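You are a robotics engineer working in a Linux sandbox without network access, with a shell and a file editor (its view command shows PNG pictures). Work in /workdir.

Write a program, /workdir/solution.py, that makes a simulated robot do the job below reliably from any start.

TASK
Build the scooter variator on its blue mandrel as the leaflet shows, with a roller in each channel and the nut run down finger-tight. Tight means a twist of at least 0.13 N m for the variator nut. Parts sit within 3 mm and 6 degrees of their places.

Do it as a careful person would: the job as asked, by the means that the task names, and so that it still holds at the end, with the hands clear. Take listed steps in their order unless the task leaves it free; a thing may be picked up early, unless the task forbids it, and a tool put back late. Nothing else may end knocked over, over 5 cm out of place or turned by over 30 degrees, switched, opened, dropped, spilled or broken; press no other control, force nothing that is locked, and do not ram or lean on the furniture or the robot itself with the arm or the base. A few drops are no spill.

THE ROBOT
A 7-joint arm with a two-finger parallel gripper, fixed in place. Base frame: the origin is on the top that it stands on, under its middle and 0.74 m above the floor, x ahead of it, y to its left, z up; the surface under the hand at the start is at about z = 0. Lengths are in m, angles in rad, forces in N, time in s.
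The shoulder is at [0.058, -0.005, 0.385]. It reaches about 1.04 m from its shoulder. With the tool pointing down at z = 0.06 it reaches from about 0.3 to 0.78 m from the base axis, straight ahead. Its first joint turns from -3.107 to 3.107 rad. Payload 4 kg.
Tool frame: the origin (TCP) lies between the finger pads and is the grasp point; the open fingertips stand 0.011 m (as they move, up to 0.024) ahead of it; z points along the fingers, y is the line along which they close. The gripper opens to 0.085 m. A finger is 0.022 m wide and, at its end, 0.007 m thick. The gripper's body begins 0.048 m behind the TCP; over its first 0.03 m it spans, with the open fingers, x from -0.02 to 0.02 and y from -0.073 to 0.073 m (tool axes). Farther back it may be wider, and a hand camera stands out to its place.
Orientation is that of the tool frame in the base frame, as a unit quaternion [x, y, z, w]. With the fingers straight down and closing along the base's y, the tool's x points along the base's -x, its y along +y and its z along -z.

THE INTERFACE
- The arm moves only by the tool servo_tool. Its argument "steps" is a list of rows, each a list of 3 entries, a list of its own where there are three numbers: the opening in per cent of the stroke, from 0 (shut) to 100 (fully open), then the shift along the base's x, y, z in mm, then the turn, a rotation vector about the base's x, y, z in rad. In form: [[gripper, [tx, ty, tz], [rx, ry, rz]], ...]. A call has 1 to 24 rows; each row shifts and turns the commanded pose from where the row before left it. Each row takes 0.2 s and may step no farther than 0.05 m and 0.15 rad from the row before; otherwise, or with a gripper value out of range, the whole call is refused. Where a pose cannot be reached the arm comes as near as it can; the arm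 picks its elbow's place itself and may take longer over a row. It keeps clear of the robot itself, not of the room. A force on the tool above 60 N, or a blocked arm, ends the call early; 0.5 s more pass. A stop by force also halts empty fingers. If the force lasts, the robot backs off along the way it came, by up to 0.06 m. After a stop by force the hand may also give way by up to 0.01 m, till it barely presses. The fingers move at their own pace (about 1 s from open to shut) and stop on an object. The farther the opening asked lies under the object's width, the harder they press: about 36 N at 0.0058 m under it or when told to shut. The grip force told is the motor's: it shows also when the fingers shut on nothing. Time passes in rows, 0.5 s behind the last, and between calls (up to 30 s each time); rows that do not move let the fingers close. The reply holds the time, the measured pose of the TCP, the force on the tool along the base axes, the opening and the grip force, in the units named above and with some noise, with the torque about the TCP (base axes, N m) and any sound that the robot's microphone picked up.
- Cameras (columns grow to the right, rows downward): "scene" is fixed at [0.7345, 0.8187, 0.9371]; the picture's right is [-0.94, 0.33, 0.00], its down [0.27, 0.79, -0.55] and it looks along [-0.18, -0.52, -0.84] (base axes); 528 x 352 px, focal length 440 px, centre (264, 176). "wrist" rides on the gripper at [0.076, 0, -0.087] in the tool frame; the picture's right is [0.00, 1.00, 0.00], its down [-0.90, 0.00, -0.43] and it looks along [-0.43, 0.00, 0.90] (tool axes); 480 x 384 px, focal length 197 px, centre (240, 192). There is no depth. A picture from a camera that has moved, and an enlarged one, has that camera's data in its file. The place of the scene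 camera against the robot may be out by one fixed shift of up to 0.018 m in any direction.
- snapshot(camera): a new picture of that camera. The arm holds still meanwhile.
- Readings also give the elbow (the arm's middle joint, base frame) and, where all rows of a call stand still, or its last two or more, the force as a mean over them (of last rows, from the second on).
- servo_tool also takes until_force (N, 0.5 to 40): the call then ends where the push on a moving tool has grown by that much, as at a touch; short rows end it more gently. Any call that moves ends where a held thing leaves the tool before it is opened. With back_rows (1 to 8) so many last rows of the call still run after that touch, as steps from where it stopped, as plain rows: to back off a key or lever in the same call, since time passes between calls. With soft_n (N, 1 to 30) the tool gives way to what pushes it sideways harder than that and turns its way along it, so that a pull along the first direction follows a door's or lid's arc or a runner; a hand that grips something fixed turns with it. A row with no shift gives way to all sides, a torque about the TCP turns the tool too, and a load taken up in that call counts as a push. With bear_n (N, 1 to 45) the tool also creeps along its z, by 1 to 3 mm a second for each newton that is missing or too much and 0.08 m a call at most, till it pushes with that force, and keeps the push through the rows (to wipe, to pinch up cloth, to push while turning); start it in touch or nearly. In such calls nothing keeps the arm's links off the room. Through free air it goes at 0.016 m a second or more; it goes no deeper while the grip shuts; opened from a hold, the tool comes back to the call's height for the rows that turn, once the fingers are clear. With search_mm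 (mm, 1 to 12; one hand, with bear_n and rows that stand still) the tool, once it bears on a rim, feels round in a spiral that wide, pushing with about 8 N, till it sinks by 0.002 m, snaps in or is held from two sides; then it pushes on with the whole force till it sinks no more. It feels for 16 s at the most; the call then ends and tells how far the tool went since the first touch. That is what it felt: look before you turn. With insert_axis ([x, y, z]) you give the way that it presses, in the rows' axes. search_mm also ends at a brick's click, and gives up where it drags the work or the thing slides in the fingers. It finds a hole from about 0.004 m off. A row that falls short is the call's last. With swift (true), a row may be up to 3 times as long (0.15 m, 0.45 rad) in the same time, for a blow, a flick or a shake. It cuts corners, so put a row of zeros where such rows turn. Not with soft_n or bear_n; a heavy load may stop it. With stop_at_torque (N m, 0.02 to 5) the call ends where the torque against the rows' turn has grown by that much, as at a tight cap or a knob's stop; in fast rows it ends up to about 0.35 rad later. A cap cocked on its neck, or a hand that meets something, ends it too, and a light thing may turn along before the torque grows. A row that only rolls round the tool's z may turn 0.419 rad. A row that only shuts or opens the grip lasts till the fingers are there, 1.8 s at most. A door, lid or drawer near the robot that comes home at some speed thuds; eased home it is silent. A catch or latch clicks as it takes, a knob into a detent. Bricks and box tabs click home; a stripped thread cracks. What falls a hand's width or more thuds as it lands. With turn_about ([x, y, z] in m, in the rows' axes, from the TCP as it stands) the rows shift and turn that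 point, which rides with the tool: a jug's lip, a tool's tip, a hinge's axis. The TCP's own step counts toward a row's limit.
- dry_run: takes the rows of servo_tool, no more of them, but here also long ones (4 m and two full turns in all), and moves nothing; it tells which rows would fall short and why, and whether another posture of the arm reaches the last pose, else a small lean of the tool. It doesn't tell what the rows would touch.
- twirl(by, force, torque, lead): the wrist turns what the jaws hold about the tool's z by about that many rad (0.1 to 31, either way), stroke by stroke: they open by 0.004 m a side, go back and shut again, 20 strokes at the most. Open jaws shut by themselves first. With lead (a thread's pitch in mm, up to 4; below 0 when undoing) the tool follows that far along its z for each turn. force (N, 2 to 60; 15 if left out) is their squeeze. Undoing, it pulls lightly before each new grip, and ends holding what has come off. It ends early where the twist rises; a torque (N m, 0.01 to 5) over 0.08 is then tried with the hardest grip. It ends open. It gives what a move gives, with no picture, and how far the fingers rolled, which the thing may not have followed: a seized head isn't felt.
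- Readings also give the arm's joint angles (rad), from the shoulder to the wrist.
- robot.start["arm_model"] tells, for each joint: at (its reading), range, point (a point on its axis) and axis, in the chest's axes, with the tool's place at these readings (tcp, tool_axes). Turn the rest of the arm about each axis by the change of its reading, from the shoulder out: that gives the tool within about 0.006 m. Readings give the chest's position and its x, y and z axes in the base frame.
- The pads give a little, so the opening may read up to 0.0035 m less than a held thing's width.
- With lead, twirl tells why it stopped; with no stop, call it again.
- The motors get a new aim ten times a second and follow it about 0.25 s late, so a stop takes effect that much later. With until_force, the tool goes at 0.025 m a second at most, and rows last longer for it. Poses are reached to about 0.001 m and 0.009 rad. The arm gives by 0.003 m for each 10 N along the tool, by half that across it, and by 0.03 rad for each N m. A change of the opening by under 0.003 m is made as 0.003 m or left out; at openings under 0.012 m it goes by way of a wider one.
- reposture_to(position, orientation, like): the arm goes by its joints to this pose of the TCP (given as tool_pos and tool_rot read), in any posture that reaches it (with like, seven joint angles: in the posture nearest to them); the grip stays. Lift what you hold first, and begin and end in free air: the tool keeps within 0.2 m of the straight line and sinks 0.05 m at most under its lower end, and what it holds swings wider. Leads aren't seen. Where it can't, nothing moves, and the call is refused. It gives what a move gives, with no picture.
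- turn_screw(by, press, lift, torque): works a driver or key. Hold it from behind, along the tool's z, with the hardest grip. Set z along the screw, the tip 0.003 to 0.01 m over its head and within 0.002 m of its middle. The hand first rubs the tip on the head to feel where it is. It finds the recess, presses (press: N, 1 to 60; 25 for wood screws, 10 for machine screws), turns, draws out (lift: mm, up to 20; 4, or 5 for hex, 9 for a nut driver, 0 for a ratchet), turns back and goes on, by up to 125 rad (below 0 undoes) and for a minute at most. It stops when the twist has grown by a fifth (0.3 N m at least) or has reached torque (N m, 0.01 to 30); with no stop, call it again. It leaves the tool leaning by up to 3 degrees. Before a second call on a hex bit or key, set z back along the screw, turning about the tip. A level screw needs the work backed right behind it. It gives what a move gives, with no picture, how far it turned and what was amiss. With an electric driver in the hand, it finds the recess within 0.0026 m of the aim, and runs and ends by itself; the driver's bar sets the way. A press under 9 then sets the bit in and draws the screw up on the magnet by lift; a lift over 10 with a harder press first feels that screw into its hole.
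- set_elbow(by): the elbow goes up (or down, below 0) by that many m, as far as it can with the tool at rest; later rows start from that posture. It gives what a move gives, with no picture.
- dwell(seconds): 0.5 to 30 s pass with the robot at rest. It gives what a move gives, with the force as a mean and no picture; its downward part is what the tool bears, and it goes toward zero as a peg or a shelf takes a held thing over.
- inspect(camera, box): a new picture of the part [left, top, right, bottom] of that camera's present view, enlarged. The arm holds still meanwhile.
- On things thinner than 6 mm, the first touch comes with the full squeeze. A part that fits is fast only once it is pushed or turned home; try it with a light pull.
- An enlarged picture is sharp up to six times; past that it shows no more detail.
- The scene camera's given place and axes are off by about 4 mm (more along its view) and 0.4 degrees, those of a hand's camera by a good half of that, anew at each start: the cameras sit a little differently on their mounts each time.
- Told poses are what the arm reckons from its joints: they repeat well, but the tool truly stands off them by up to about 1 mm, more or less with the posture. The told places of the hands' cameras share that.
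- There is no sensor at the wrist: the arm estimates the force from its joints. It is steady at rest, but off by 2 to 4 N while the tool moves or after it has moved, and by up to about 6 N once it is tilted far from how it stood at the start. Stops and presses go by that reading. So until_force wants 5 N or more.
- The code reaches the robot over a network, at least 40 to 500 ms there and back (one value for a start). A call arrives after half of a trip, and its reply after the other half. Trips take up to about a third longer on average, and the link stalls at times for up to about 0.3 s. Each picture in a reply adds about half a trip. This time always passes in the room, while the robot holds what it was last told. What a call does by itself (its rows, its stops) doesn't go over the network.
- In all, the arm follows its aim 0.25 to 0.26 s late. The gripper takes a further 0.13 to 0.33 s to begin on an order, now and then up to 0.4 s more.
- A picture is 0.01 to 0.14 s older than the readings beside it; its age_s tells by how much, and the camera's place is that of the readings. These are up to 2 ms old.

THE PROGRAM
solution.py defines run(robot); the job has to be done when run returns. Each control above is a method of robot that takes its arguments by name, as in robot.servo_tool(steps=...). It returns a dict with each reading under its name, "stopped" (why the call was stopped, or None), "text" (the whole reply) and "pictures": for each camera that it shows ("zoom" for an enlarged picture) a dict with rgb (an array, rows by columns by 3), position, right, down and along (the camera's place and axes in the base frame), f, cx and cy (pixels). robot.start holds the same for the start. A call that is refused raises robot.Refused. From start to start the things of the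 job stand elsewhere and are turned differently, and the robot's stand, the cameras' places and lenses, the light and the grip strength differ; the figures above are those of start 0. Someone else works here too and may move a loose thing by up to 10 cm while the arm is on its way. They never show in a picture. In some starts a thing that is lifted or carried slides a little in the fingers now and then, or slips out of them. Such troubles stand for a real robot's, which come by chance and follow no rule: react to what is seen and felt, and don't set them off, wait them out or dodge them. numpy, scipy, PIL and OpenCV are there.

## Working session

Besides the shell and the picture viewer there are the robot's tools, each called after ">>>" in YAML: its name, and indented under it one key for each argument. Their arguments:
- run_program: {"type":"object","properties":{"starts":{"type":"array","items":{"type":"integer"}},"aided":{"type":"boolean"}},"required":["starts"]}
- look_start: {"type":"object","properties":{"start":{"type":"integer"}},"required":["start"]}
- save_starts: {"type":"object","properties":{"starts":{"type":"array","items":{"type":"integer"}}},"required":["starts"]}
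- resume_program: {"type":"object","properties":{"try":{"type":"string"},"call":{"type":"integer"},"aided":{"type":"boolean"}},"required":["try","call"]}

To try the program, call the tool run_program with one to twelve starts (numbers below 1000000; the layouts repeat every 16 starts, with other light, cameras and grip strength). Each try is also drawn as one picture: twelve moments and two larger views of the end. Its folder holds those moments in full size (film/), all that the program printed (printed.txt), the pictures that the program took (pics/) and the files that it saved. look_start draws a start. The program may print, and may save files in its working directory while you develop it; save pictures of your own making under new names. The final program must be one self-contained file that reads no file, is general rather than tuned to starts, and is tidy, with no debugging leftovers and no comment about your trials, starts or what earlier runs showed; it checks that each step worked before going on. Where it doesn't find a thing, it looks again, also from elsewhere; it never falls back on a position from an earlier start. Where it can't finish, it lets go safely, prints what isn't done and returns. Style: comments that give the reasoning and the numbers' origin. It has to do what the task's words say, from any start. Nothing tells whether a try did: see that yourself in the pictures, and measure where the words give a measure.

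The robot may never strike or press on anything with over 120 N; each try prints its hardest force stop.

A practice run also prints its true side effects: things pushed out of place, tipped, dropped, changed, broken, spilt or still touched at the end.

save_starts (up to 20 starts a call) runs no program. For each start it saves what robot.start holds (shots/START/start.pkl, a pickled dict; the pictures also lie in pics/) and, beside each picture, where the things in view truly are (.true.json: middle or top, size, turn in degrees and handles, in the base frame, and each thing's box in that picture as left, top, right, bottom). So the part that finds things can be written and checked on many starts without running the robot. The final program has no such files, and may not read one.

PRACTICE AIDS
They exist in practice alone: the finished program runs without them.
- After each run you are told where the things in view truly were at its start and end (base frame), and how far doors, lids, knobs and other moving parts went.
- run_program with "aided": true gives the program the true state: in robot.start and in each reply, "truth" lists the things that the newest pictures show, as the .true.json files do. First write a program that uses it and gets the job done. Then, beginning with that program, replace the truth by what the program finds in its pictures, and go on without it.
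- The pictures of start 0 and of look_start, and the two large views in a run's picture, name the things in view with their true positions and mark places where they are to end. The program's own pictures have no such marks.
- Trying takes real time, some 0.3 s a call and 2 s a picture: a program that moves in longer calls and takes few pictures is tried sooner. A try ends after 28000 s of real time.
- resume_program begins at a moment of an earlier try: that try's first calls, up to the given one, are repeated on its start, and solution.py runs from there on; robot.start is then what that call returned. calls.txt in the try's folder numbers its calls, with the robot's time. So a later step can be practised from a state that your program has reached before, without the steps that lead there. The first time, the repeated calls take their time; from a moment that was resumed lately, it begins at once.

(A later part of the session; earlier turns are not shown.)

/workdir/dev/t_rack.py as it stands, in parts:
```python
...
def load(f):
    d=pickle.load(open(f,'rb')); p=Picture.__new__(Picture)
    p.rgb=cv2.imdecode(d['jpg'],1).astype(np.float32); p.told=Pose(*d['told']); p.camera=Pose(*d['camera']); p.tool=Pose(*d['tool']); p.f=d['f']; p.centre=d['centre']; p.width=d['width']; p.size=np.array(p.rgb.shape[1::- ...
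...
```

>>> run_program:
  starts: [304,305,306,307,308,309,310,311,312,313,314,315]

```text
start 304: the program ran to its end; ended at 1471 s after 760 calls; force stops 0; side effects: none; picture: runs/061_start304/film.png
truly, at the start (base frame, m): starter dog middle [0.549, 0.43, 0.005], turned 6.0 degrees; finned drive face middle [0.691, 0.47, 0.016], turned -67.0 degrees; copper shim middle [0.485, 0.352, 0.015], turned -113.0 degrees; long drive boss middle [0.618, 0.337, 0.018], turned -94.0 degrees; sliding face middle [0.899, 0.315, 0.021], turned 23.0 degrees; roller weight middle [0.617, 0.098, 0.01], turned -27.0 degrees; roller weight middle [0.72, 0.305, 0.01], turned 83.0 degrees; roller weight middle [0.764, 0.339, 0.01], turned 96.0 degrees; roller weight middle [0.624, 0.019, 0.01], turned -147.0 degrees; roller weight middle [0.745, 0.23, 0.01], turned -134.0 degrees; roller weight middle [0.513, -0.123, 0.01], turned 90.0 degrees; ramp plate middle [0.511, 0.063, 0.009], turned 105.0 degrees; slide guide middle [0.382, 0.269, 0.008], turned 77.0 degrees; slide guide middle [0.682, 0.138, 0.008], turned -115.0 degrees; slide guide middle [0.421, 0.365, 0.008], turned -161.0 degrees; spacer collar middle [0.482, -0.086, 0.006], turned -89.0 degrees
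truly, at the end (base frame, m): finned drive face middle [0.633, 0.215, 0.05], turned -73.0 degrees; sliding face middle [0.633, 0.216, 0.088], turned -15.0 degrees; ramp plate middle [0.633, 0.216, 0.106], turned 104.0 degrees; slide guide middle [0.646, 0.261, 0.102], turned 75.0 degrees; slide guide middle [0.587, 0.204, 0.102], turned -166.0 degrees; slide guide middle [0.666, 0.182, 0.102], turned -44.0 degrees; spacer collar middle [0.633, 0.215, 0.121], turned -54.0 degrees; steel washer middle [0.633, 0.216, 0.128], turned -174.0 degrees; variator nut middle [0.633, 0.216, 0.136], turned 17.0 degrees; shim rest middle [0.474, 0.324, 0.007], turned -113.0 degrees; roller holder middle [0.735, 0.12, 0.004], turned -135.0 degrees
roller: it isn't where it was
The variator is built and its nut is tight.

start 305: the program ran to its end; ended at 1562 s after 758 calls; force stops 0; side effects: none; picture: runs/061_start305/film.png
truly, at the start (base frame, m): starter dog middle [0.52, 0.28, 0.005], turned -23.0 degrees; finned drive face middle [0.619, 0.505, 0.016], turned -105.0 degrees; copper shim middle [0.456, 0.199, 0.015], turned -154.0 degrees; long drive boss middle [0.689, 0.303, 0.018], turned 172.0 degrees; sliding face middle [0.808, 0.336, 0.021], turned -133.0 degrees; roller weight middle [0.635, -0.004, 0.01], turned 52.0 degrees; roller weight middle [0.553, -0.144, 0.01], turned -134.0 degrees; roller weight middle [0.607, 0.328, 0.01], turned -145.0 degrees; roller weight middle [0.446, 0.061, 0.01], turned -168.0 degrees; roller weight middle [0.686, 0.155, 0.01], turned 18.0 degrees; roller weight middle [0.72, 0.027, 0.01], turned 61.0 degrees; ramp plate middle [0.554, 0.08, 0.009], turned 142.0 degrees; slide guide middle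 [0.458, 0.319, 0.008], turned -92.0 degrees; slide guide middle [0.349, 0.133, 0.008], turned -169.0 degrees; slide guide middle [0.544, -0.052, 0.008], turned -152.0 degrees; spacer collar middle [0.333, 0.069, 0.006], turned 176.0 degrees
truly, at the end (base frame, m): finned drive face middle [0.633, 0.216, 0.05], turned -140.0 degrees; sliding face middle [0.633, 0.215, 0.088], turned -134.0 degrees; ramp plate middle [0.633, 0.216, 0.106], turned 106.0 degrees; slide guide middle [0.645, 0.261, 0.102], turned 76.0 degrees; slide guide middle [0.588, 0.203, 0.102], turned -164.0 degrees; slide guide middle [0.667, 0.183, 0.102], turned -44.0 degrees; spacer collar middle [0.633, 0.216, 0.121], turned 169.0 degrees; steel washer middle [0.634, 0.215, 0.128], turned -158.0 degrees; variator nut middle [0.633, 0.216, 0.136], turned -164.0 degrees; shim rest middle [0.429, 0.186, 0.007], turned -154.0 degrees; roller holder middle [0.735, 0.12, 0.004], turned -135.0 degrees; variator leaflet middle [0.864, -0.013, 0.133], turned -135.0 degrees
The variator is built and its nut is tight.

start 306: the program ran to its end; ended at 1406 s after 720 calls; force stops 0; side effects: none; picture: runs/061_start306/film.png
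truly, at the start (base frame, m): starter dog middle [0.115, 0.531, 0.005], turned -157.0 degrees; finned drive face middle [0.089, 0.732, 0.016], turned -105.0 degrees; copper shim middle [0.205, 0.445, 0.015], turned -90.0 degrees; long drive boss middle [0.28, 0.66, 0.018], turned -4.0 degrees; sliding face middle [0.425, 0.771, 0.021], turned 13.0 degrees; roller weight middle [0.314, 0.276, 0.01], turned 126.0 degrees; roller weight middle [0.203, 0.624, 0.01], turned -10.0 degrees; roller weight middle [0.211, 0.72, 0.01], turned 56.0 degrees; roller weight middle [0.37, 0.623, 0.01], turned -128.0 degrees; roller weight middle [0.169, 0.255, 0.01], turned -112.0 degrees; roller weight middle [0.374, 0.494, 0.01], turned 117.0 degrees; ramp plate middle [0.299, 0.411, 0.009], turned 90.0 degrees; slide guide middle [0.216, 0.499, 0.008], turned -179.0 degrees; slide guide middle [0.417, 0.283, 0.008], turned 103.0 degrees; slide guide middle [0.376, 0.297, 0.008], turned 153.0 degrees; spacer collar middle [0.091, 0.426, 0.006], turned -58.0 degrees
truly, at the end (base frame, m): finned drive face middle [0.295, 0.55, 0.05], turned -123.0 degrees; sliding face middle [0.294, 0.551, 0.088], turned 29.0 degrees; ramp plate middle [0.295, 0.55, 0.106], turned 149.0 degrees; slide guide middle [0.271, 0.51, 0.102], turned -121.0 degrees; slide guide middle [0.271, 0.592, 0.102], turned 120.0 degrees; slide guide middle [0.342, 0.55, 0.102], turned -1.0 degrees; spacer collar middle [0.295, 0.55, 0.121], turned -68.0 degrees; steel washer middle [0.295, 0.551, 0.128], turned -111.0 degrees; variator nut middle [0.295, 0.55, 0.136], turned 59.0 degrees; shim rest middle [0.205, 0.415, 0.007], turned -90.0 degrees; roller holder middle [0.435, 0.555, 0.004], turned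 -90.0 degrees
The variator is built and its nut is tight.

start 307: the program ran to its end; ended at 1768 s after 980 calls; force stops 0; side effects: none; picture: runs/061_start307/film.png
truly, at the start (base frame, m): starter dog middle [0.382, 0.25, 0.005], turned -105.0 degrees; finned drive face middle [0.655, 0.483, 0.016], turned -158.0 degrees; copper shim middle [0.499, 0.18, 0.015], turned -133.0 degrees; long drive boss middle [0.69, 0.314, 0.018], turned 119.0 degrees; sliding face middle [0.862, 0.308, 0.021], turned -124.0 degrees; roller weight middle [0.55, 0.246, 0.01], turned -59.0 degrees; roller weight middle [0.619, 0.363, 0.01], turned 110.0 degrees; roller weight middle [0.729, 0.206, 0.01], turned 56.0 degrees; roller weight middle [0.445, -0.075, 0.01], turned -4.0 degrees; roller weight middle [0.55, -0.11, 0.01], turned 43.0 degrees; roller weight middle [0.665, 0.147, 0.01], turned 140.0 degrees; ramp plate middle [0.532, 0.035, 0.009], turned -70.0 degrees; slide guide middle [0.6, 0.261, 0.008], turned -32.0 degrees; slide guide middle [0.54, -0.159, 0.008], turned 150.0 degrees; slide guide middle [0.36, 0.111, 0.008], turned -46.0 degrees; spacer collar middle [0.506, 0.398, 0.006], turned 154.0 degrees
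truly, at the end (base frame, m): finned drive face middle [0.633, 0.216, 0.05], turned 171.0 degrees; sliding face middle [0.634, 0.215, 0.088], turned -135.0 degrees; ramp plate middle [0.633, 0.215, 0.106], turned -15.0 degrees; slide guide middle [0.588, 0.203, 0.102], turned -165.0 degrees; slide guide middle [0.645, 0.26, 0.102], turned 75.0 degrees; slide guide middle [0.667, 0.182, 0.102], turned -44.0 degrees; spacer collar middle [0.633, 0.215, 0.121], turned 122.0 degrees; steel washer middle [0.633, 0.216, 0.128], turned -172.0 degrees; variator nut middle [0.633, 0.216, 0.136], turned 135.0 degrees; shim rest middle [0.479, 0.158, 0.007], turned -133.0 degrees; roller holder middle [0.735, 0.12, 0.004], turned -135.0 degrees
finned drive face: it isn't where it was
drive boss: it slipped out
The variator is built and its nut is tight.

start 308: the program ran to its end; ended at 1614 s after 834 calls; force stops 0; side effects: none; picture: runs/061_start308/film.png
truly, at the start (base frame, m): starter dog middle [0.195, 0.645, 0.005], turned 29.0 degrees; finned drive face middle [0.161, 0.768, 0.016], turned 5.0 degrees; copper shim middle [0.203, 0.468, 0.015], turned -103.0 degrees; long drive boss middle [0.339, 0.706, 0.018], turned 136.0 degrees; sliding face middle [0.402, 0.81, 0.021], turned -75.0 degrees; roller weight middle [0.351, 0.647, 0.01], turned -90.0 degrees; roller weight middle [0.477, 0.533, 0.01], turned -38.0 degrees; roller weight middle [0.382, 0.581, 0.01], turned 33.0 degrees; roller weight middle [0.205, 0.586, 0.01], turned -120.0 degrees; roller weight middle [0.472, 0.588, 0.008], turned -98.0 degrees; roller weight middle [0.282, 0.288, 0.01], turned 153.0 degrees; ramp plate middle [0.325, 0.445, 0.009],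 turned -125.0 degrees; slide guide middle [0.428, 0.292, 0.008], turned 103.0 degrees; slide guide middle [0.364, 0.311, 0.008], turned -65.0 degrees; slide guide middle [0.233, 0.291, 0.008], turned 31.0 degrees; spacer collar middle [0.131, 0.431, 0.006], turned -179.0 degrees
truly, at the end (base frame, m): finned drive face middle [0.295, 0.6, 0.05], turned -14.0 degrees; sliding face middle [0.295, 0.6, 0.088], turned -90.0 degrees; ramp plate middle [0.295, 0.6, 0.106], turned -90.0 degrees; slide guide middle [0.271, 0.641, 0.102], turned 120.0 degrees; slide guide middle [0.342, 0.601, 0.102], turned 0.0 degrees; slide guide middle [0.271, 0.56, 0.102], turned -120.0 degrees; spacer collar middle [0.295, 0.6, 0.121], turned 158.0 degrees; steel washer middle [0.295, 0.601, 0.128], turned -123.0 degrees; variator nut middle [0.295, 0.6, 0.136], turned 64.0 degrees; shim rest middle [0.196, 0.439, 0.007], turned -103.0 degrees; roller holder middle [0.435, 0.605, 0.004], turned -90.0 degrees; variator leaflet middle [0.614, 0.535, 0.133], turned -90.0 degrees
The variator is built and its nut is tight.

start 309: the program ran to its end; ended at 1487 s after 760 calls; force stops 0; side effects: none; picture: runs/061_start309/film.png
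truly, at the start (base frame, m): starter dog middle [0.717, 0.278, 0.005], turned 146.0 degrees; finned drive face middle [0.647, 0.521, 0.016], turned 29.0 degrees; copper shim middle [0.456, 0.205, 0.015], turned -132.0 degrees; long drive boss middle [0.53, 0.367, 0.018], turned -154.0 degrees; sliding face middle [0.878, 0.291, 0.021], turned 161.0 degrees; roller weight middle [0.67, 0.141, 0.01], turned 136.0 degrees; roller weight middle [0.852, 0.169, 0.01], turned 163.0 degrees; roller weight middle [0.716, 0.18, 0.01], turned 46.0 degrees; roller weight middle [0.738, 0.041, 0.01], turned 142.0 degrees; roller weight middle [0.528, 0.246, 0.01], turned -178.0 degrees; roller weight middle [0.665, 0.317, 0.01], turned -80.0 degrees; ramp plate middle [0.536, 0.086, 0.009], turned -162.0 degrees; slide guide middle [0.466, 0.284, 0.008], turned 117.0 degrees; slide guide middle [0.349, 0.1, 0.008], turned -43.0 degrees; slide guide middle [0.486, -0.063, 0.008], turned -160.0 degrees; spacer collar middle [0.364, 0.216, 0.006], turned -16.0 degrees
truly, at the end (base frame, m): finned drive face middle [0.633, 0.216, 0.05], turned 0.0 degrees; sliding face middle [0.633, 0.216, 0.088], turned 104.0 degrees; ramp plate middle [0.633, 0.216, 0.106], turned -137.0 degrees; slide guide middle [0.647, 0.261, 0.102], turned 74.0 degrees; slide guide middle [0.588, 0.205, 0.102], turned -168.0 degrees; slide guide middle [0.666, 0.182, 0.102], turned -46.0 degrees; spacer collar middle [0.633, 0.215, 0.121], turned -28.0 degrees; steel washer middle [0.634, 0.216, 0.128], turned -167.0 degrees; variator nut middle [0.633, 0.216, 0.136], turned -101.0 degrees; shim rest middle [0.436, 0.183, 0.007], turned -132.0 degrees; roller holder middle [0.735, 0.12, 0.004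], turned -135.0 degrees; variator leaflet middle [0.844, -0.035, 0.133], turned -137.0 degrees
The variator is built and its nut is tight.

start 310: the program ran to its end; ended at 1682 s after 823 calls; force stops 0; side effects: none; picture: runs/061_start310/film.png
truly, at the start (base frame, m): starter dog middle [0.44, 0.304, 0.005], turned 135.0 degrees; finned drive face middle [0.571, 0.369, 0.016], turned -43.0 degrees; copper shim middle [0.329, 0.124, 0.015], turned -139.0 degrees; long drive boss middle [0.326, 0.222, 0.018], turned 108.0 degrees; sliding face middle [0.722, 0.215, 0.021], turned 50.0 degrees; roller weight middle [0.456, -0.113, 0.01], turned 68.0 degrees; roller weight middle [0.438, 0.209, 0.01], turned -145.0 degrees; roller weight middle [0.406, 0.177, 0.01], turned -149.0 degrees; roller weight middle [0.518, 0.254, 0.01], turned 86.0 degrees; roller weight middle [0.405, 0.255, 0.01], turned -69.0 degrees; roller weight middle [0.603, 0.19, 0.01], turned 154.0 degrees; ramp plate middle [0.392, 0.013, 0.009], turned -116.0 degrees; slide guide middle [0.25, 0.272, 0.008], turned 8.0 degrees; slide guide middle [0.26, -0.018, 0.008], turned 17.0 degrees; slide guide middle [0.49, -0.076, 0.008], turned -43.0 degrees; spacer collar middle [0.176, 0.051, 0.006], turned 88.0 degrees
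truly, at the end (base frame, m): finned drive face middle [0.491, 0.145, 0.05], turned -19.0 degrees; sliding face middle [0.491, 0.145, 0.088], turned 105.0 degrees; ramp plate middle [0.492, 0.145, 0.106], turned -136.0 degrees; slide guide middle [0.446, 0.133, 0.102], turned -164.0 degrees; slide guide middle [0.525, 0.112, 0.102], turned -45.0 degrees; slide guide middle [0.504, 0.191, 0.102], turned 75.0 degrees; spacer collar middle [0.492, 0.145, 0.121], turned 95.0 degrees; steel washer middle [0.492, 0.145, 0.128], turned -141.0 degrees; variator nut middle [0.491, 0.145, 0.136], turned -103.0 degrees; shim rest middle [0.306, 0.105, 0.007], turned -139.0 degrees; roller holder middle [0.594, 0.049, 0.004], turned -135.0 degrees; variator leaflet middle [0.685, -0.104, 0.133], turned -135.0 degrees
roller: it slipped out
slide guide: it slipped out
The variator is built and its nut is tight.

start 311: the program ran to its end; ended at 1499 s after 820 calls; force stops 0; side effects: none; picture: runs/061_start311/film.png
truly, at the start (base frame, m): starter dog middle [0.323, 0.614, 0.005], turned 94.0 degrees; finned drive face middle [0.064, 0.722, 0.016], turned 31.0 degrees; copper shim middle [0.105, 0.419, 0.015], turned -67.0 degrees; long drive boss middle [0.223, 0.358, 0.018], turned 47.0 degrees; sliding face middle [0.286, 0.736, 0.021], turned 155.0 degrees; roller weight middle [0.406, 0.709, 0.01], turned -92.0 degrees; roller weight middle [0.316, 0.547, 0.01], turned 17.0 degrees; roller weight middle [0.381, 0.411, 0.017], turned 120.0 degrees; roller weight middle [0.372, 0.22, 0.01], turned 161.0 degrees; roller weight middle [0.285, 0.389, 0.01], turned 66.0 degrees; roller weight middle [0.431, 0.483, 0.01], turned 32.0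 degrees; ramp plate middle [0.09, 0.541, 0.009], turned -35.0 degrees; slide guide middle [0.302, 0.473, 0.008], turned -134.0 degrees; slide guide middle [0.364, 0.329, 0.008], turned -140.0 degrees; slide guide middle [0.435, 0.443, 0.008], turned -7.0 degrees; spacer collar middle [0.289, 0.264, 0.006], turned 14.0 degrees
truly, at the end (base frame, m): finned drive face middle [0.245, 0.5, 0.05], turned 74.0 degrees; sliding face middle [0.245, 0.501, 0.088], turned 149.0 degrees; ramp plate middle [0.245, 0.5, 0.106], turned -91.0 degrees; slide guide middle [0.222, 0.542, 0.102], turned 120.0 degrees; slide guide middle [0.292, 0.499, 0.102], turned -1.0 degrees; slide guide middle [0.22, 0.46, 0.102], turned -122.0 degrees; spacer collar middle [0.245, 0.5, 0.121], turned 44.0 degrees; steel washer middle [0.245, 0.5, 0.128], turned -115.0 degrees; variator nut middle [0.245, 0.5, 0.136], turned 61.0 degrees; shim rest middle [0.116, 0.391, 0.007], turned -67.0 degrees; roller holder middle [0.385, 0.505, 0.004], turned -90.0 degrees
The variator is built and its nut is tight.

start 312: the program ran to its end; ended at 1595 s after 772 calls; force stops 0; side effects: none; picture: runs/061_start312/film.png
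truly, at the start (base frame, m): starter dog middle [0.32, 0.549, 0.005], turned -54.0 degrees; finned drive face middle [0.002, 0.67, 0.016], turned 77.0 degrees; copper shim middle [0.136, 0.378, 0.015], turned -116.0 degrees; long drive boss middle [0.045, 0.532, 0.018], turned 50.0 degrees; sliding face middle [0.33, 0.714, 0.021], turned -75.0 degrees; roller weight middle [0.1, 0.579, 0.01], turned -140.0 degrees; roller weight middle [0.205, 0.687, 0.01], turned 138.0 degrees; roller weight middle [0.18, 0.64, 0.01], turned 1.0 degrees; roller weight middle [0.164, 0.592, 0.01], turned 54.0 degrees; roller weight middle [0.428, 0.567, 0.01], turned 42.0 degrees; roller weight middle [0.382, 0.245, 0.01], turned -148.0 degrees; ramp plate middle [0.282, 0.367, 0.009], turned 86.0 degrees; slide guide middle [0.377, 0.305, 0.008], turned 139.0 degrees; slide guide middle [0.184, 0.445, 0.008], turned 58.0 degrees; slide guide middle [0.296, 0.255, 0.008], turned 169.0 degrees; spacer collar middle [0.214, 0.267, 0.006], turned 98.0 degrees
truly, at the end (base frame, m): finned drive face middle [0.245, 0.5, 0.05], turned 54.0 degrees; sliding face middle [0.245, 0.501, 0.088], turned -89.0 degrees; ramp plate middle [0.245, 0.5, 0.106], turned 31.0 degrees; slide guide middle [0.222, 0.46, 0.102], turned -119.0 degrees; slide guide middle [0.221, 0.541, 0.102], turned 121.0 degrees; slide guide middle [0.292, 0.501, 0.102], turned 1.0 degrees; spacer collar middle [0.245, 0.5, 0.121], turned 116.0 degrees; steel washer middle [0.244, 0.5, 0.128], turned -117.0 degrees; variator nut middle [0.245, 0.5, 0.136], turned 122.0 degrees; shim rest middle [0.123, 0.351, 0.007], turned -116.0 degrees; roller holder middle [0.385, 0.505, 0.004], turned -90.0 degrees;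 variator leaflet middle [0.556, 0.499, 0.133], turned -91.0 degrees
slide guide: held like this, it can't be led into its place
The variator is built and its nut is tight.

start 313: the program ran to its end; ended at 1341 s after 719 calls; force stops 0; side effects: none; picture: runs/061_start313/film.png
truly, at the start (base frame, m): starter dog middle [0.633, 0.453, 0.005], turned 58.0 degrees; finned drive face middle [0.763, 0.407, 0.016], turned 61.0 degrees; copper shim middle [0.478, 0.187, 0.015], turned -135.0 degrees; long drive boss middle [0.749, 0.21, 0.018], turned 152.0 degrees; sliding face middle [0.872, 0.283, 0.021], turned 109.0 degrees; roller weight middle [0.681, 0.052, 0.017], turned 152.0 degrees; roller weight middle [0.521, 0.39, 0.01], turned -2.0 degrees; roller weight middle [0.568, 0.307, 0.01], turned 167.0 degrees; roller weight middle [0.612, 0.345, 0.01], turned 89.0 degrees; roller weight middle [0.617, 0.009, 0.01], turned 165.0 degrees; roller weight middle [0.393, 0.043, 0.01], turned -132.0 degrees; ramp plate middle [0.53, 0.074, 0.009], turned 119.0 degrees; slide guide middle [0.519, 0.318, 0.008], turned 79.0 degrees; slide guide middle [0.753, 0.056, 0.008], turned -89.0 degrees; slide guide middle [0.403, 0.329, 0.008], turned -169.0 degrees; spacer collar middle [0.636, 0.112, 0.006], turned 113.0 degrees
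truly, at the end (base frame, m): finned drive face middle [0.633, 0.215, 0.05], turned 56.0 degrees; sliding face middle [0.633, 0.216, 0.088], turned 105.0 degrees; ramp plate middle [0.633, 0.216, 0.106], turned 106.0 degrees; slide guide middle [0.645, 0.262, 0.102], turned 76.0 degrees; slide guide middle [0.667, 0.184, 0.102], turned -45.0 degrees; slide guide middle [0.588, 0.203, 0.102], turned -164.0 degrees; spacer collar middle [0.633, 0.216, 0.121], turned 33.0 degrees; steel washer middle [0.633, 0.216, 0.128], turned -167.0 degrees; variator nut middle [0.633, 0.216, 0.136], turned -165.0 degrees; shim rest middle [0.456, 0.166, 0.007], turned -136.0 degrees; roller holder middle [0.731, 0.109, 0.004], turned -135.0 degrees
The variator is built and its nut is tight.

start 314: the program ran to its end; ended at 1564 s after 800 calls; force stops 0; side effects: none; picture: runs/061_start314/film.png
truly, at the start (base frame, m): starter dog middle [0.527, 0.372, 0.005], turned 33.0 degrees; finned drive face middle [0.657, 0.319, 0.016], turned -139.0 degrees; copper shim middle [0.376, 0.179, 0.015], turned -144.0 degrees; long drive boss middle [0.711, 0.417, 0.018], turned 135.0 degrees; sliding face middle [0.785, 0.247, 0.021], turned -130.0 degrees; roller weight middle [0.601, 0.118, 0.01], turned -88.0 degrees; roller weight middle [0.513, 0.304, 0.01], turned -137.0 degrees; roller weight middle [0.431, 0.236, 0.01], turned 50.0 degrees; roller weight middle [0.412, 0.286, 0.01], turned -76.0 degrees; roller weight middle [0.649, 0.188, 0.01], turned -152.0 degrees; roller weight middle [0.328, -0.098, 0.01], turned -113.0 degrees; ramp plate middle [0.46, 0.08, 0.009], turned -162.0 degrees; slide guide middle [0.329, 0.024, 0.008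], turned 74.0 degrees; slide guide middle [0.289, -0.062, 0.008], turned -88.0 degrees; slide guide middle [0.428, -0.091, 0.008], turned 71.0 degrees; spacer collar middle [0.564, 0.27, 0.006], turned 12.0 degrees
truly, at the end (base frame, m): finned drive face middle [0.527, 0.18, 0.05], turned -138.0 degrees; sliding face middle [0.527, 0.18, 0.088], turned -135.0 degrees; ramp plate middle [0.527, 0.181, 0.106], turned -136.0 degrees; slide guide middle [0.56, 0.147, 0.102], turned -46.0 degrees; slide guide middle [0.481, 0.169, 0.102], turned -165.0 degrees; slide guide middle [0.54, 0.226, 0.102], turned 75.0 degrees; spacer collar middle [0.527, 0.18, 0.121], turned -24.0 degrees; steel washer middle [0.527, 0.18, 0.128], turned -174.0 degrees; variator nut middle [0.527, 0.18, 0.136], turned -107.0 degrees; shim rest middle [0.352, 0.162, 0.007], turned -144.0 degrees; roller holder middle [0.629, 0.085, 0.004], turned -135.0 degrees
ramp plate: it slipped out
spacer collar: it slipped out
The variator is built and its nut is tight.

start 315: the program ran to its end; ended at 1462 s after 769 calls; force stops 0; side effects: none; picture: runs/061_start315/film.png
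truly, at the start (base frame, m): starter dog middle [0.73, 0.307, 0.005], turned 62.0 degrees; finned drive face middle [0.718, 0.491, 0.016], turned -130.0 degrees; copper shim middle [0.471, 0.188, 0.015], turned -158.0 degrees; long drive boss middle [0.611, 0.39, 0.018], turned 111.0 degrees; sliding face middle [0.883, 0.276, 0.021], turned -48.0 degrees; roller weight middle [0.662, 0.124, 0.01], turned -162.0 degrees; roller weight middle [0.82, 0.129, 0.01], turned 131.0 degrees; roller weight middle [0.743, 0.223, 0.01], turned 19.0 degrees; roller weight middle [0.543, 0.25, 0.01], turned 169.0 degrees; roller weight middle [0.612, -0.012, 0.01], turned -29.0 degrees; roller weight middle [0.604, 0.334, 0.01], turned 114.0 degrees; ramp plate middle [0.542, 0.079, 0.009], turned -162.0 degrees; slide guide middle [0.42, 0.279, 0.008], turned -91.0 degrees; slide guide middle [0.58, -0.031, 0.008], turned -103.0 degrees; slide guide middle [0.522, -0.097, 0.008], turned 175.0 degrees; spacer collar middle [0.356, 0.114, 0.006], turned 67.0 degrees
truly, at the end (base frame, m): finned drive face middle [0.633, 0.216, 0.05], turned -139.0 degrees; sliding face middle [0.633, 0.216, 0.088], turned -15.0 degrees; ramp plate middle [0.633, 0.216, 0.106], turned -135.0 degrees; slide guide middle [0.645, 0.261, 0.102], turned 75.0 degrees; slide guide middle [0.666, 0.183, 0.102], turned -45.0 degrees; slide guide middle [0.588, 0.204, 0.102], turned -164.0 degrees; spacer collar middle [0.633, 0.216, 0.121], turned 70.0 degrees; steel washer middle [0.634, 0.216, 0.128], turned -169.0 degrees; variator nut middle [0.633, 0.216, 0.136], turned 13.0 degrees; shim rest middle [0.444, 0.177, 0.007], turned -158.0 degrees; roller holder middle [0.735, 0.12, 0.004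], turned -135.0 degrees; variator leaflet middle [0.858, -0.01, 0.133], turned -135.0 degrees
The variator is built and its nut is tight.
```

```bash
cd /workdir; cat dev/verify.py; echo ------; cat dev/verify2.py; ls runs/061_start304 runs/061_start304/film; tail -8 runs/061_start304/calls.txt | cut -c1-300
```

```text
import glob, json, sys, numpy as np, cv2
from PIL import Image, ImageDraw
AX = {200:(.245,.5),201:(.633,.2155),202:(.527,.18),203:(.633,.2155),204:(.295,.55),205:(.295,.6),206:(.295,.55),207:(.492,.145),208:(.633,.2155),209:(.633,.2155),210:(.295,.55),211:(.633,.2155)}
def proj(j, P):
    d = P - np.array(j['position'])
    z = d @ np.array(j['along'])
    return np.stack([j['cx'] + j['f'] * (d @ np.array(j['right'])) / z, j['cy'] + j['f'] * (d @ np.array(j['down'])) / z], -1), z
tiles, nuts = [], []
for s, (x, y) in AX.items():
    files = sorted(glob.glob(f'runs/056_start{s}/pics/*_zoom.json'), key=lambda f: int(f.split('/')[-1].split('_')[0]))
    pick = None
    for f in files:
        j = json.load(open(f)); im = np.array(Image.open(f[:-5] + '.png').convert('RGB')).astype(float)
        a = np.linspace(0, 2*np.pi, 120, endpoint=False)
        def ring(r, z):
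            p, d = proj(j, np.stack([x + r*np.cos(a), y + r*np.sin(a), np.full(120, z)], 1))
            if d.min() < 0.05 or p.min() < 0 or p[:,0].max() >= im.shape[1] or p[:,1].max() >= im.shape[0]: return None
            c = im[p[:,1].astype(int), p[:,0].astype(int)] + 4
            return (np.log(c[:,2]/c[:,1]) < -0.55).mean(), np.ptp(p[:,0])
        i, o = ring(.028, .095), ring(.048, .095)
        if i and o and i[0] > 0.3 and o[0] < 0.25 and o[1] > 200: pick = f
    for f, out in ((pick, tiles), (files[-1], nuts)):
        t = Image.open(f[:-5] + '.png').convert('RGB').resize((400, 320)); ImageDraw.Draw(t).text((4, 4), f'{s} {f.split("/")[-1]}', fill='magenta'); out.append(np.array(t))
for name, ts in (('rollers', tiles), ('nuts', nuts)):
    Image.fromarray(np.vstack([np.hstack(ts[k:k+4]) for k in range(0, 12, 4)])).save(f'pics/verify_{name}.png')
------
import glob, json, sys, numpy as np, cv2
from PIL import Image, ImageDraw
AX = {200:(.245,.5),201:(.633,.2155),202:(.527,.18),203:(.633,.2155),204:(.295,.55),205:(.295,.6),206:(.295,.55),207:(.492,.145),208:(.633,.2155),209:(.633,.2155),210:(.295,.55),211:(.633,.2155)}
def proj(j, P):
    d = P - np.array(j['position'])
    z = d @ np.array(j['along'])
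    return np.stack([j['cx'] + j['f'] * (d @ np.array(j['right'])) / z, j['cy'] + j['f'] * (d @ np.array(j['down'])) / z], -1), z
tiles, nuts = [], []
for s, (x, y) in AX.items():
    files = sorted(glob.glob(f'runs/056_start{s}/pics/*_zoom.json'), key=lambda f: int(f.split('/')[-1].split('_')[0]))
    pick = None
    for f in files:
        j = json.load(open(f)); im = np.array(Image.open(f[:-5] + '.png').convert('RGB')).astype(float)
        a = np.linspace(0, 2*np.pi, 120, endpoint=False)
        def ring(r, z):
            p, d = proj(j, np.stack([x + r*np.cos(a), y + r*np.sin(a), np.full(120, z)], 1))
            if d.min() < 0.05 or p.min() < 0 or p[:,0].max() >= im.shape[1] or p[:,1].max() >= im.shape[0]: return None
            c = im[p[:,1].astype(int), p[:,0].astype(int)] + 4
            return (np.log(c[:,2]/c[:,1]) < -0.55).mean(), np.ptp(p[:,0])
        i, o = ring(.028, .095), ring(.048, .095)
        if i and o and 0.3 < i[0] < 0.8 and o[0] < 0.25 and 200 < o[1] and int(f.split("/")[-1].split("_")[0]) < {201: 520, 205: 600}.get(s, 9999): pick = f
    for f, out in ((pick, tiles), (files[-1], nuts)):
        t = Image.open(f[:-5] + '.png').convert('RGB').resize((400, 320)); ImageDraw.Draw(t).text((4, 4), f'{s} {f.split("/")[-1]}', fill='magenta'); out.append(np.array(t))
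for name, ts in (('rollers', tiles), ('nuts', nuts)):
    Image.fromarray(np.vstack([np.hstack(ts[k:k+4]) for k in range(0, 12, 4)])).save(f'pics/verify_{name}.png')
runs/061_start304:
calls.txt
film
film.png
pics
printed.txt
solution.py

runs/061_start304/film:
00_0s.png
01_35s.png
02_96s.png
03_145s.png
04_211s.png
05_295s.png
06_496s.png
07_681s.png
08_838s.png
09_989s.png
10_1218s.png
11_1471s.png
751 1454.2 s servo_tool
752 1454.3 s dry_run
753 1455.4 s servo_tool
754 1460.3 s reposture_to
755 1461.1 s servo_tool
756 1461.3 s inspect
757 1469.8 s servo_tool
758 1471.3 s servo_tool
```

```bash
cd /workdir && sed -n 150,469p src/80_job.py | grep -v '# dbg$'
```

```text
        centre = self.mandrel.p
        load = [(self.held.part, self.arm.tool @ self.held.pose)] if self.held else []
        for part in filter(self.pose_of, (RAMP, SLIDING)):
            others = [(other, pose) for other, pose in self.fixed() if other is not part]
            covered = others + load
            yaws, spread = self.pose_of(part).yaw + np.arange(-6, 6.1, 1.5) * DEG, ON_SHAFT
            if part is RAMP and self.pose_of(GUIDE):     # guides cover its notches and tie it on
                yaws, spread = [self.pose_of(SLIDING).yaw], (*ON_SHAFT[:5], 0.002)
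            at = [*centre[:2], self.mandrel.p[2] + SEATS[part]]
            fit = best_fit([refine(pictures, part, upright(at, yaw), spread, covered, (4, 3, 2))
                            for yaw in yaws])
            if fit.share > SURE:
                centre = fit.pose.p
                self.built = [*others[1:], (part, upright(centre, fit.pose.yaw))]

    def leaflet_yaw(self):
        """The leaflet's view from above has one post over the middle of the plate's far side."""
        across = self.mandrel.R[:, 1]
        return bearing(across * np.sign(across @ (self.mandrel.p - self.arm.shoulder)))

    def seats(self, part):
        """The poses in which the part may be built in next."""
        if part in (ROLLER, GUIDE):
            angles = range(30, 360, 60) if part is ROLLER else range(0, 360, 120)
            seats = [self.pose_of(SLIDING) @ upright([0, 0, 0], angle * DEG)
                     @ (ROLLER_SEAT if part is ROLLER else GUIDE_SEAT) for angle in angles]
            return [seat for seat in seats if all(flat_distance(seat.p, pose.p) > 0.015
                                                  for other, pose in self.built if other is part)]
        if part is SLIDING:
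            yaws = self.leaflet_yaw() + np.arange(3) * 120 * DEG
        elif part is RAMP:
            yaws = self.pose_of(SLIDING).yaw + np.arange(3) * 120 * DEG
        else:
            yaws = self.mandrel.yaw + np.arange(11, 360, 30) * DEG
        # Washer and nut have only 1 mm of play, about the arm's own error. So the shaft's place is
        # taken from the ramp plate, as last seen from where the hand is now.
        axis = (self.pose_of(RAMP) or self.mandrel).p
        return [upright([*axis[:2], self.mandrel.p[2] + SEATS[part]], yaw) for yaw in yaws]

    def placings(self, part, held, width, spare=0.0):
        """For a part held so: (cost, its seat, the tool's pose to let go in), best first. spare
        is extra room between hand and shaft."""
        options = []
        for seat in self.seats(part):
            if part is ROLLER:
                # The fingers are too wide for the channel: they stop 1.5 mm over its ribs and as
                # far from the hub, and the roller drops in.
                outward, tools = seat.R[:, 0], []
                tips = seat.apply(part.middle) + 0.0028 * outward + 0.0025 * UP
                for swing in (0, np.pi):
                    tool = fingertips_at(tips, seat.yaw + swing, 0.0, width)
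                    off = (tips - (tool @ held).apply(part.middle)) * LEVEL
                    tools.append(tool.shifted(off - min(off @ outward, 0.001) * outward))
            else:
                tools = [seat @ held.inverse()]
            for tool in tools:
                points = self.mandrel.local(tool.apply(hand_points(width)))
                points = points[np.hypot(points[:, 0], points[:, 1]) < 0.02]
                # The palm must not come down on the shaft, nor the fingers on the hub under the
                # shim, which is as wide as that. The part slides the rest of the way.
                fall = 0.008 * (part is SHIM)
                while len(points) and MANDREL.distance(points + fall * UP).min() < 0.0012 + spare:
                    fall += 0.002
                tool = tool.shifted((fall + 0.002 * (fall > 0)) * UP)
                cost = self.crowding(tool, width + 0.005, []) + self.awkwardness(tool) + 10 * fall
                stretched = self.arm.posture(tool.shifted(0.1 * UP)) is None
                if stretched or (fall and part in (ROLLER, GUIDE)):
                    cost = np.inf
                options.append((cost, seat, tool))
        return sorted(options, key=lambda option: option[0])

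    def fetch(self, part):
        """Ends holding the part so that it can be built in."""
        for _ in range(5):
            fit, picture = self.find(part)
            pose, rails = righted(part, fit.pose), self.rails_under(fit, picture)

            def further(grip):
                held = grip.tool.inverse() @ pose
                if part is NUT and abs(tool_angles(grip.tool.R)[1]) > 1 * DEG:
                    return np.inf        # it is run down by turning about the tool's own axis
                if part in self.rests and not rails:
                    return np.inf        # held by its very edge, it would swing on the shaft
                # In the fingers, a guide shows its place better from the slot's side.
                blind = part is GUIDE and held.R[0, 0] < 0
                # It has to be led all the way down, even if it comes to sit 3 mm otherwise.
                spare = 0.003 * (part is GUIDE)
                return self.placings(part, held, grip.width, spare)[0][0] + 0.6 * blind

            grip = self.choose_grip(fit, further, rails)
            if not grip:
                self.free(fit)
                raise Setback("there is no room for the fingers")
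            self.take(fit, grip)
            if grip.turn_over is None:
                return
            self.put_aside()
        raise Setback("it doesn't come to lie right")

    def rails_under(self, fit, picture):
        """Shim and washer lie on two rails, which the fingers have to stay beside."""
        if fit.part not in (SHIM, WASHER) or abs(fit.pose.p[2] - REST_HEIGHT) > 0.002:
            return []
        cover = [(fit.part, fit.pose)]
        guesses = spun(REST, upright(fit.pose.p * LEVEL))
        rest = best_fit([refine([picture], REST, pose, ON_BENCH, cover)
                         for pose in search(picture, REST, guesses, 0.003, cover)])
        if not rest:
            raise Setback("its rails can't be made out")
        self.rests[fit.part] = fit.pose.p, [(REST, rest.pose)]
        self.bench.note_rack(fit.middle)
        return [(REST, rest.pose)]

    def put_in(self):
        """Lowers the held part into its place. Returns that place."""
        part, on_shaft = self.held.part, self.held.part in SEATS
        _, seat, tool = min(
            self.placings(part, self.held.pose, self.grip.width),
            key=lambda option: option[0] + 5 * flat_distance(option[1].p, self.arm.aim.p))
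        entry = self.mandrel.p[2] + MANDREL.height if on_shaft else seat.p[2] + 0.015
        nudge = self.bias * on_shaft

        def at_height(tool, z):
            return tool.shifted(UP * (z - (tool @ self.held.pose).p[2]))

        def remoteness(tool):
            here = self.arm.aim
            return np.linalg.norm(tool.R - here.R) + 100 * flat_distance(tool.p, here.p)

        self.travel(at_height(tool, entry + 0.012))
        for attempt in range(5):
            picture = self.look_in_hand()
            if self.pose_of(SLIDING):
                self.follow_turn([picture, self.eye.close(self.mandrel.p + 0.1 * UP, 0.06)])
            cost, seat, placing = min(self.placings(part, self.held.pose, self.grip.width),
                                      key=lambda option: remoteness(option[2]))
            if cost == np.inf and not on_shaft:
                raise Setback("held like this, it can't be led into its place")
            # A ring that has missed the shaft was tipped up on the side where the shaft is. With
            # no such hint, the aim goes round from the third try on. The arm errs by about 1 mm.
            lean, grope = (self.arm.tool @ self.held.pose).R[:, 2] * LEVEL, 0.0
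            if attempt and on_shaft and np.linalg.norm(lean) > 1.3 * DEG:
                nudge = nudge - 0.0008 * unit(lean)
            elif attempt > 1:
                grope = 0.001 * heading(attempt * 2.5)
            tool = placing.shifted(nudge + grope)
            force = TOUCH if part is NUT else min(10 + 3 * attempt, 20) + 5 * (part is GUIDE)
            self.go(at_height(tool, entry + 0.005))
            if (part is GUIDE and not self.pose_of(GUIDE)
                    and self.lower(at_height(tool, entry - 0.0055), force) < 0.0015):
                # Once on its post, the first guide turns the sliding face to match the notch.
                lag = wrap(self.pose_of(RAMP).yaw - self.pose_of(SLIDING).yaw, RAMP.period)
                tool = tool.turned(lag * UP, self.mandrel.p)
                self.go(at_height(tool, entry - 0.0065))
            # What can be led all the way is pressed on its seat; the arm gives 2 mm at 7 N.
            press = 0.002 * ((tool @ self.held.pose).p[2] < seat.p[2] + 1e-4)
            left = self.lower(tool.shifted(-press * UP), force) - press
            if left < (0.004 if on_shaft else 0.002):
                if part is GUIDE:
                    self.turn_back(tool)
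                elif on_shaft:
                    self.learn_bias(part, tool.p - placing.p, self.arm.tool.p - tool.p)
                return seat
            if part is ROLLER:       # a rib's flat top doesn't pull: the miss is the arm's own
                nudge = (tool.p - self.arm.tool.p) * LEVEL
            self.go(at_height(self.arm.aim, entry + 0.012), step=0.01)
        raise Setback("it won't go into its place")

    def learn_bias(self, part, nudge, pull):
        """A bore has 0.3 mm of play, so the shaft pulls the hand to where it truly stands. Not
        all of the pull is taken over, since the arm also misses by 0.3 mm in free air."""
        self.bias = (nudge + 0.7 * pull) * LEVEL
        if part is RAMP:         # from now on the aim goes by the stack as it is seen
            self.bias -= (self.pose_of(SLIDING).p - self.mandrel.p) * LEVEL

    def turn_back(self, tool):
        """Each touch turns the sliding face a little. The seated guide leads it back."""
        post = bearing((tool @ self.held.pose).p - self.pose_of(SLIDING).p)
        drift = wrap(post - self.leaflet_yaw(), SLIDING.period)
        if abs(drift) > 1.2 * DEG:       # a millimetre at the post; less is lost in the play
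            self.go(tool.turned(-drift * UP, self.mandrel.p))

    def back_off(self):
        """Straight up till the fingertips are over the shaft."""
        self.rise(MANDREL.height + 0.045, step=0.015)

    def check(self, part, seat):
        """Looks for the part in its seat, from aslant, where height shows, and if need be from a
        second side. A roller or guide may be in any free seat. Returns its pose if it is there."""
        middle, small = seat.apply(part.middle), part in (ROLLER, GUIDE)
        side = seat.yaw + np.pi - self.arm.polar(middle)[1] if small else 0.0
        spread = IN_POCKET if small else ALONG_SHAFT
        for swing in (0, 1.2, -1.2):
            try:
                self.view(middle, (20 if part is ROLLER else 35) * DEG, 0.24, side + swing)
            except Setback:
                continue
            picture, fits = self.eye.close(middle, part.radius + 0.02), []
            if small:
                self.follow_turn([picture, self.eye.close(self.mandrel.p + 0.1 * UP, 0.06)])
            for place in self.seats(part) if small else [seat]:
                lifts = [0] if part is ROLLER else np.arange(-3, 21, 1.5)
                guesses = [place.shifted(UP * lift * MM) for lift in lifts]
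                if not small:
                    guesses = [turned for guess in guesses for turned in spun(part, guess)]
                fits += [(refine([picture], part, guess, spread, self.fixed()), place)
                         for guess in search(picture, part, guesses, 0.001, self.fixed())]
            # An empty channel has edges much like a roller's, and a hub like the shim's, but not
            # their hue, with which even the thin shim fills over a third of its outline. A large
            # disc has to show more than its rim, which is like that of the one below.
            least = 0.75 if part.radius > 0.05 else SURE
            fits = [(fit, place) for fit, place in fits if fit.share > least
                    and self.bench.hue_share(picture, fit, self.fixed()) > 0.25]
            if fits:
                fit, place = max(fits, key=lambda pair: pair[0].worth)
                if np.linalg.norm(fit.middle - place.apply(part.middle)) < 0.003:
                    return upright(place.p, fit.pose.yaw) if part in (SLIDING, RAMP) else place
        return None

    def recover(self):
        """Sets down what is still held, or else frees the fingers, and goes up."""
        for _ in range(3):
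            with suppress(Setback):
                if self.held and self.holding():
                    self.back_off()
                    self.put_aside()
                elif self.held:
                    # The first place to look for what has slipped out is right below.
                    self.left_at = self.arm.tool.p * LEVEL
                    if flat_distance(self.left_at, self.mandrel.p) > 0.07:
                        self.bench.expect(self.held.part, self.left_at, 1e-3)
                    self.held = None
                if not self.arm.opening:
                    self.arm.set_width(max(self.arm.width + 0.006, 0.02))
                self.back_off()
                return self.arm.set_width(STROKE)
        raise GiveUp("the arm can't get clear")

    def build_in(self, part):
        self.left_at, self.perched = None, []
        for _ in range(10):
            try:
                self.fetch(part)
                seat = self.put_in()
                self.let_go()
                self.left_at = seat.p
            except Setback as setback:
                print(f"{part.name}: {setback}")
                seat = None
            self.recover()
            if not seat and self.left_by_stack():
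                # What slipped out there, or hung on the shaft, may have slid into its place.
                seat = min(self.seats(part), key=lambda seat: flat_distance(seat.p, self.left_at))
            place = seat and self.check(part, seat)
            if place:
                return self.built.append((part, place))
        raise GiveUp(f"the {part.name} couldn't be built in")

    def run_nut_down(self):
        """Turns the nut till the twist has risen to the torque in two goes in a row, and makes
        sure that this was on the washer."""
        start = self.built.pop()[1]
        home, left = start.shifted(-NUT_TRAVEL * UP), NUT_TRAVEL
        width = GRIP_WIDTHS[NUT] * MM + 0.008
        for _ in range(3):
            tight, yaw = 0, self.arm.polar(home.p)[1]
            with suppress(Setback):
                self.arm.set_width(width)
                tips = home.p + FINGER_FLOORS[NUT][0] * MM * UP
                self.travel(fingertips_at(tips + 0.03 * UP, yaw, 0.0, width))
                for _ in range(8):
                    yaw = tool_angles(self.arm.aim.R)[0]
                    if self.lower(fingertips_at(tips + left * UP, yaw, 0.0, width)) > 0.002:
                        raise Setback("the fingers met something")
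                    reply = self.arm.call("twirl", by=15.0, force=15.0, torque=NUT_TORQUE,
                                          lead=THREAD_PITCH)
                    left = max(left - reply["fingers rolled"] / (2 * np.pi) * THREAD_PITCH * MM, 0)
                    tight = tight + 1 if "torque asked" in (reply["stopped"] or "") else 0
                    if tight == 2:
                        break
            self.recover()
            if tight == 2 and self.check(NUT, home):
                return self.built.append((NUT, home))
        raise GiveUp("the nut doesn't go down tight")

    def stand_clear(self):
        """Ends with empty fingers, high over the bench."""
        with suppress(Setback, GiveUp, self.arm.robot.Refused):
            if self.mandrel:
                self.recover()
            self.rise(TRAVEL_HEIGHTS[1])


ORDER = [DOG, FINNED, SHIM, BOSS, SLIDING, *[ROLLER] * 6, RAMP, *[GUIDE] * 3, COLLAR, WASHER, NUT]


def run(robot):
    job, steps = Job(robot), [f"fit the {part.name}" for part in ORDER] + ["run the nut down"]
    try:
        job.get_bearings()
        job.make_room()
        for part in ORDER:
            job.build_in(part)
            steps.pop(0)
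        job.run_nut_down()
        print("The variator is built and its nut is tight.")
    except (GiveUp, robot.Refused) as reason:
        print(f"Not finished: {reason}. Still to do: {', '.join(steps)}.")
    finally:
        job.stand_clear()
```

```bash
cd /workdir && cat > dev/verify3.py <<'EOF'
import glob, json, sys, numpy as np
from PIL import Image, ImageDraw
RUN = sys.argv[1]; STARTS = [int(a) for a in sys.argv[2:]]
A, B = (.633,.2155), (.245,.5)
AX = {0:A,1:A,2:(.295,.55),3:A,4:(.295,.6),5:A,6:(.492,.145),7:B,8:B,9:A,10:(.527,.18),11:A,12:(.295,.55),13:(.295,.6),14:(.295,.55),15:(.492,.145)}
def proj(j, P):
    d = P - np.array(j['position']); z = d @ np.array(j['along'])
    return np.stack([j['cx'] + j['f'] * (d @ np.array(j['right'])) / z, j['cy'] + j['f'] * (d @ np.array(j['down'])) / z], -1), z
tiles, nuts = [], []
num = lambda f: int(f.split('/')[-1].split('_')[0])
for s in STARTS:
    x, y = AX[s % 16]
    files = sorted(glob.glob(f'runs/{RUN}_start{s}/pics/*_zoom.json'), key=num)
    cands = []
    for f in files:
        j = json.load(open(f)); im = np.array(Image.open(f[:-5] + '.png').convert('RGB')).astype(float)
        a = np.linspace(0, 2*np.pi, 120, endpoint=False)
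        def ring(r, z):
            p, d = proj(j, np.stack([x + r*np.cos(a), y + r*np.sin(a), np.full(120, z)], 1))
            if d.min() < 0.05 or p.min() < 0 or p[:,0].max() >= im.shape[1] or p[:,1].max() >= im.shape[0]: return None
            c = im[p[:,1].astype(int), p[:,0].astype(int)] + 4
            return (np.log(c[:,2]/c[:,1]) < -0.55).mean(), np.ptp(p[:,0]), d.mean()
        i, o = ring(.028, .095), ring(.048, .095)
        if i and o and 0.3 < i[0] < 0.85 and o[0] < 0.25 and o[1] > 200 and i[2] > 0.2: cands.append(f)
    # the last one of the first unbroken series (later ones show the ramp plate)
    pick = cands[0]
    for f in cands[1:]:
        if num(f) - num(pick) > 75 and len([c for c in cands if num(c) <= num(pick)]) >= 2: break
        pick = f
    for f, out in ((pick, tiles), (files[-1], nuts)):
        t = Image.open(f[:-5] + '.png').convert('RGB').resize((400, 320)); ImageDraw.Draw(t).text((4, 4), f'{s} {f.split("/")[-1]}', fill='magenta'); out.append(np.array(t))
    print(s, [num(c) for c in cands], num(pick))
for name, ts in (('rollers', tiles), ('nuts', nuts)):
    ts += [np.zeros_like(ts[0])] * (-len(ts) % 4)
    Image.fromarray(np.vstack([np.hstack(ts[k:k+4]) for k in range(0, len(ts), 4)])).save(f'pics/verify_{RUN}_{name}.png')
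EOF
python dev/verify3.py 061 304 305 306 307 308 309 310 311 312 313 314 315
```

```text
304 [510, 549] 549
305 [513, 551] 551
306 [449, 484, 518] 518
307 [708, 741, 777] 777
308 [563, 635] 635
309 [482, 520, 558] 558
310 [459, 495, 554] 554
311 [482, 521, 560] 560
312 [451, 492, 498] 498
313 [431, 469, 506] 506
314 [407, 443, 479, 513] 513
315 [467, 527, 563] 563
```

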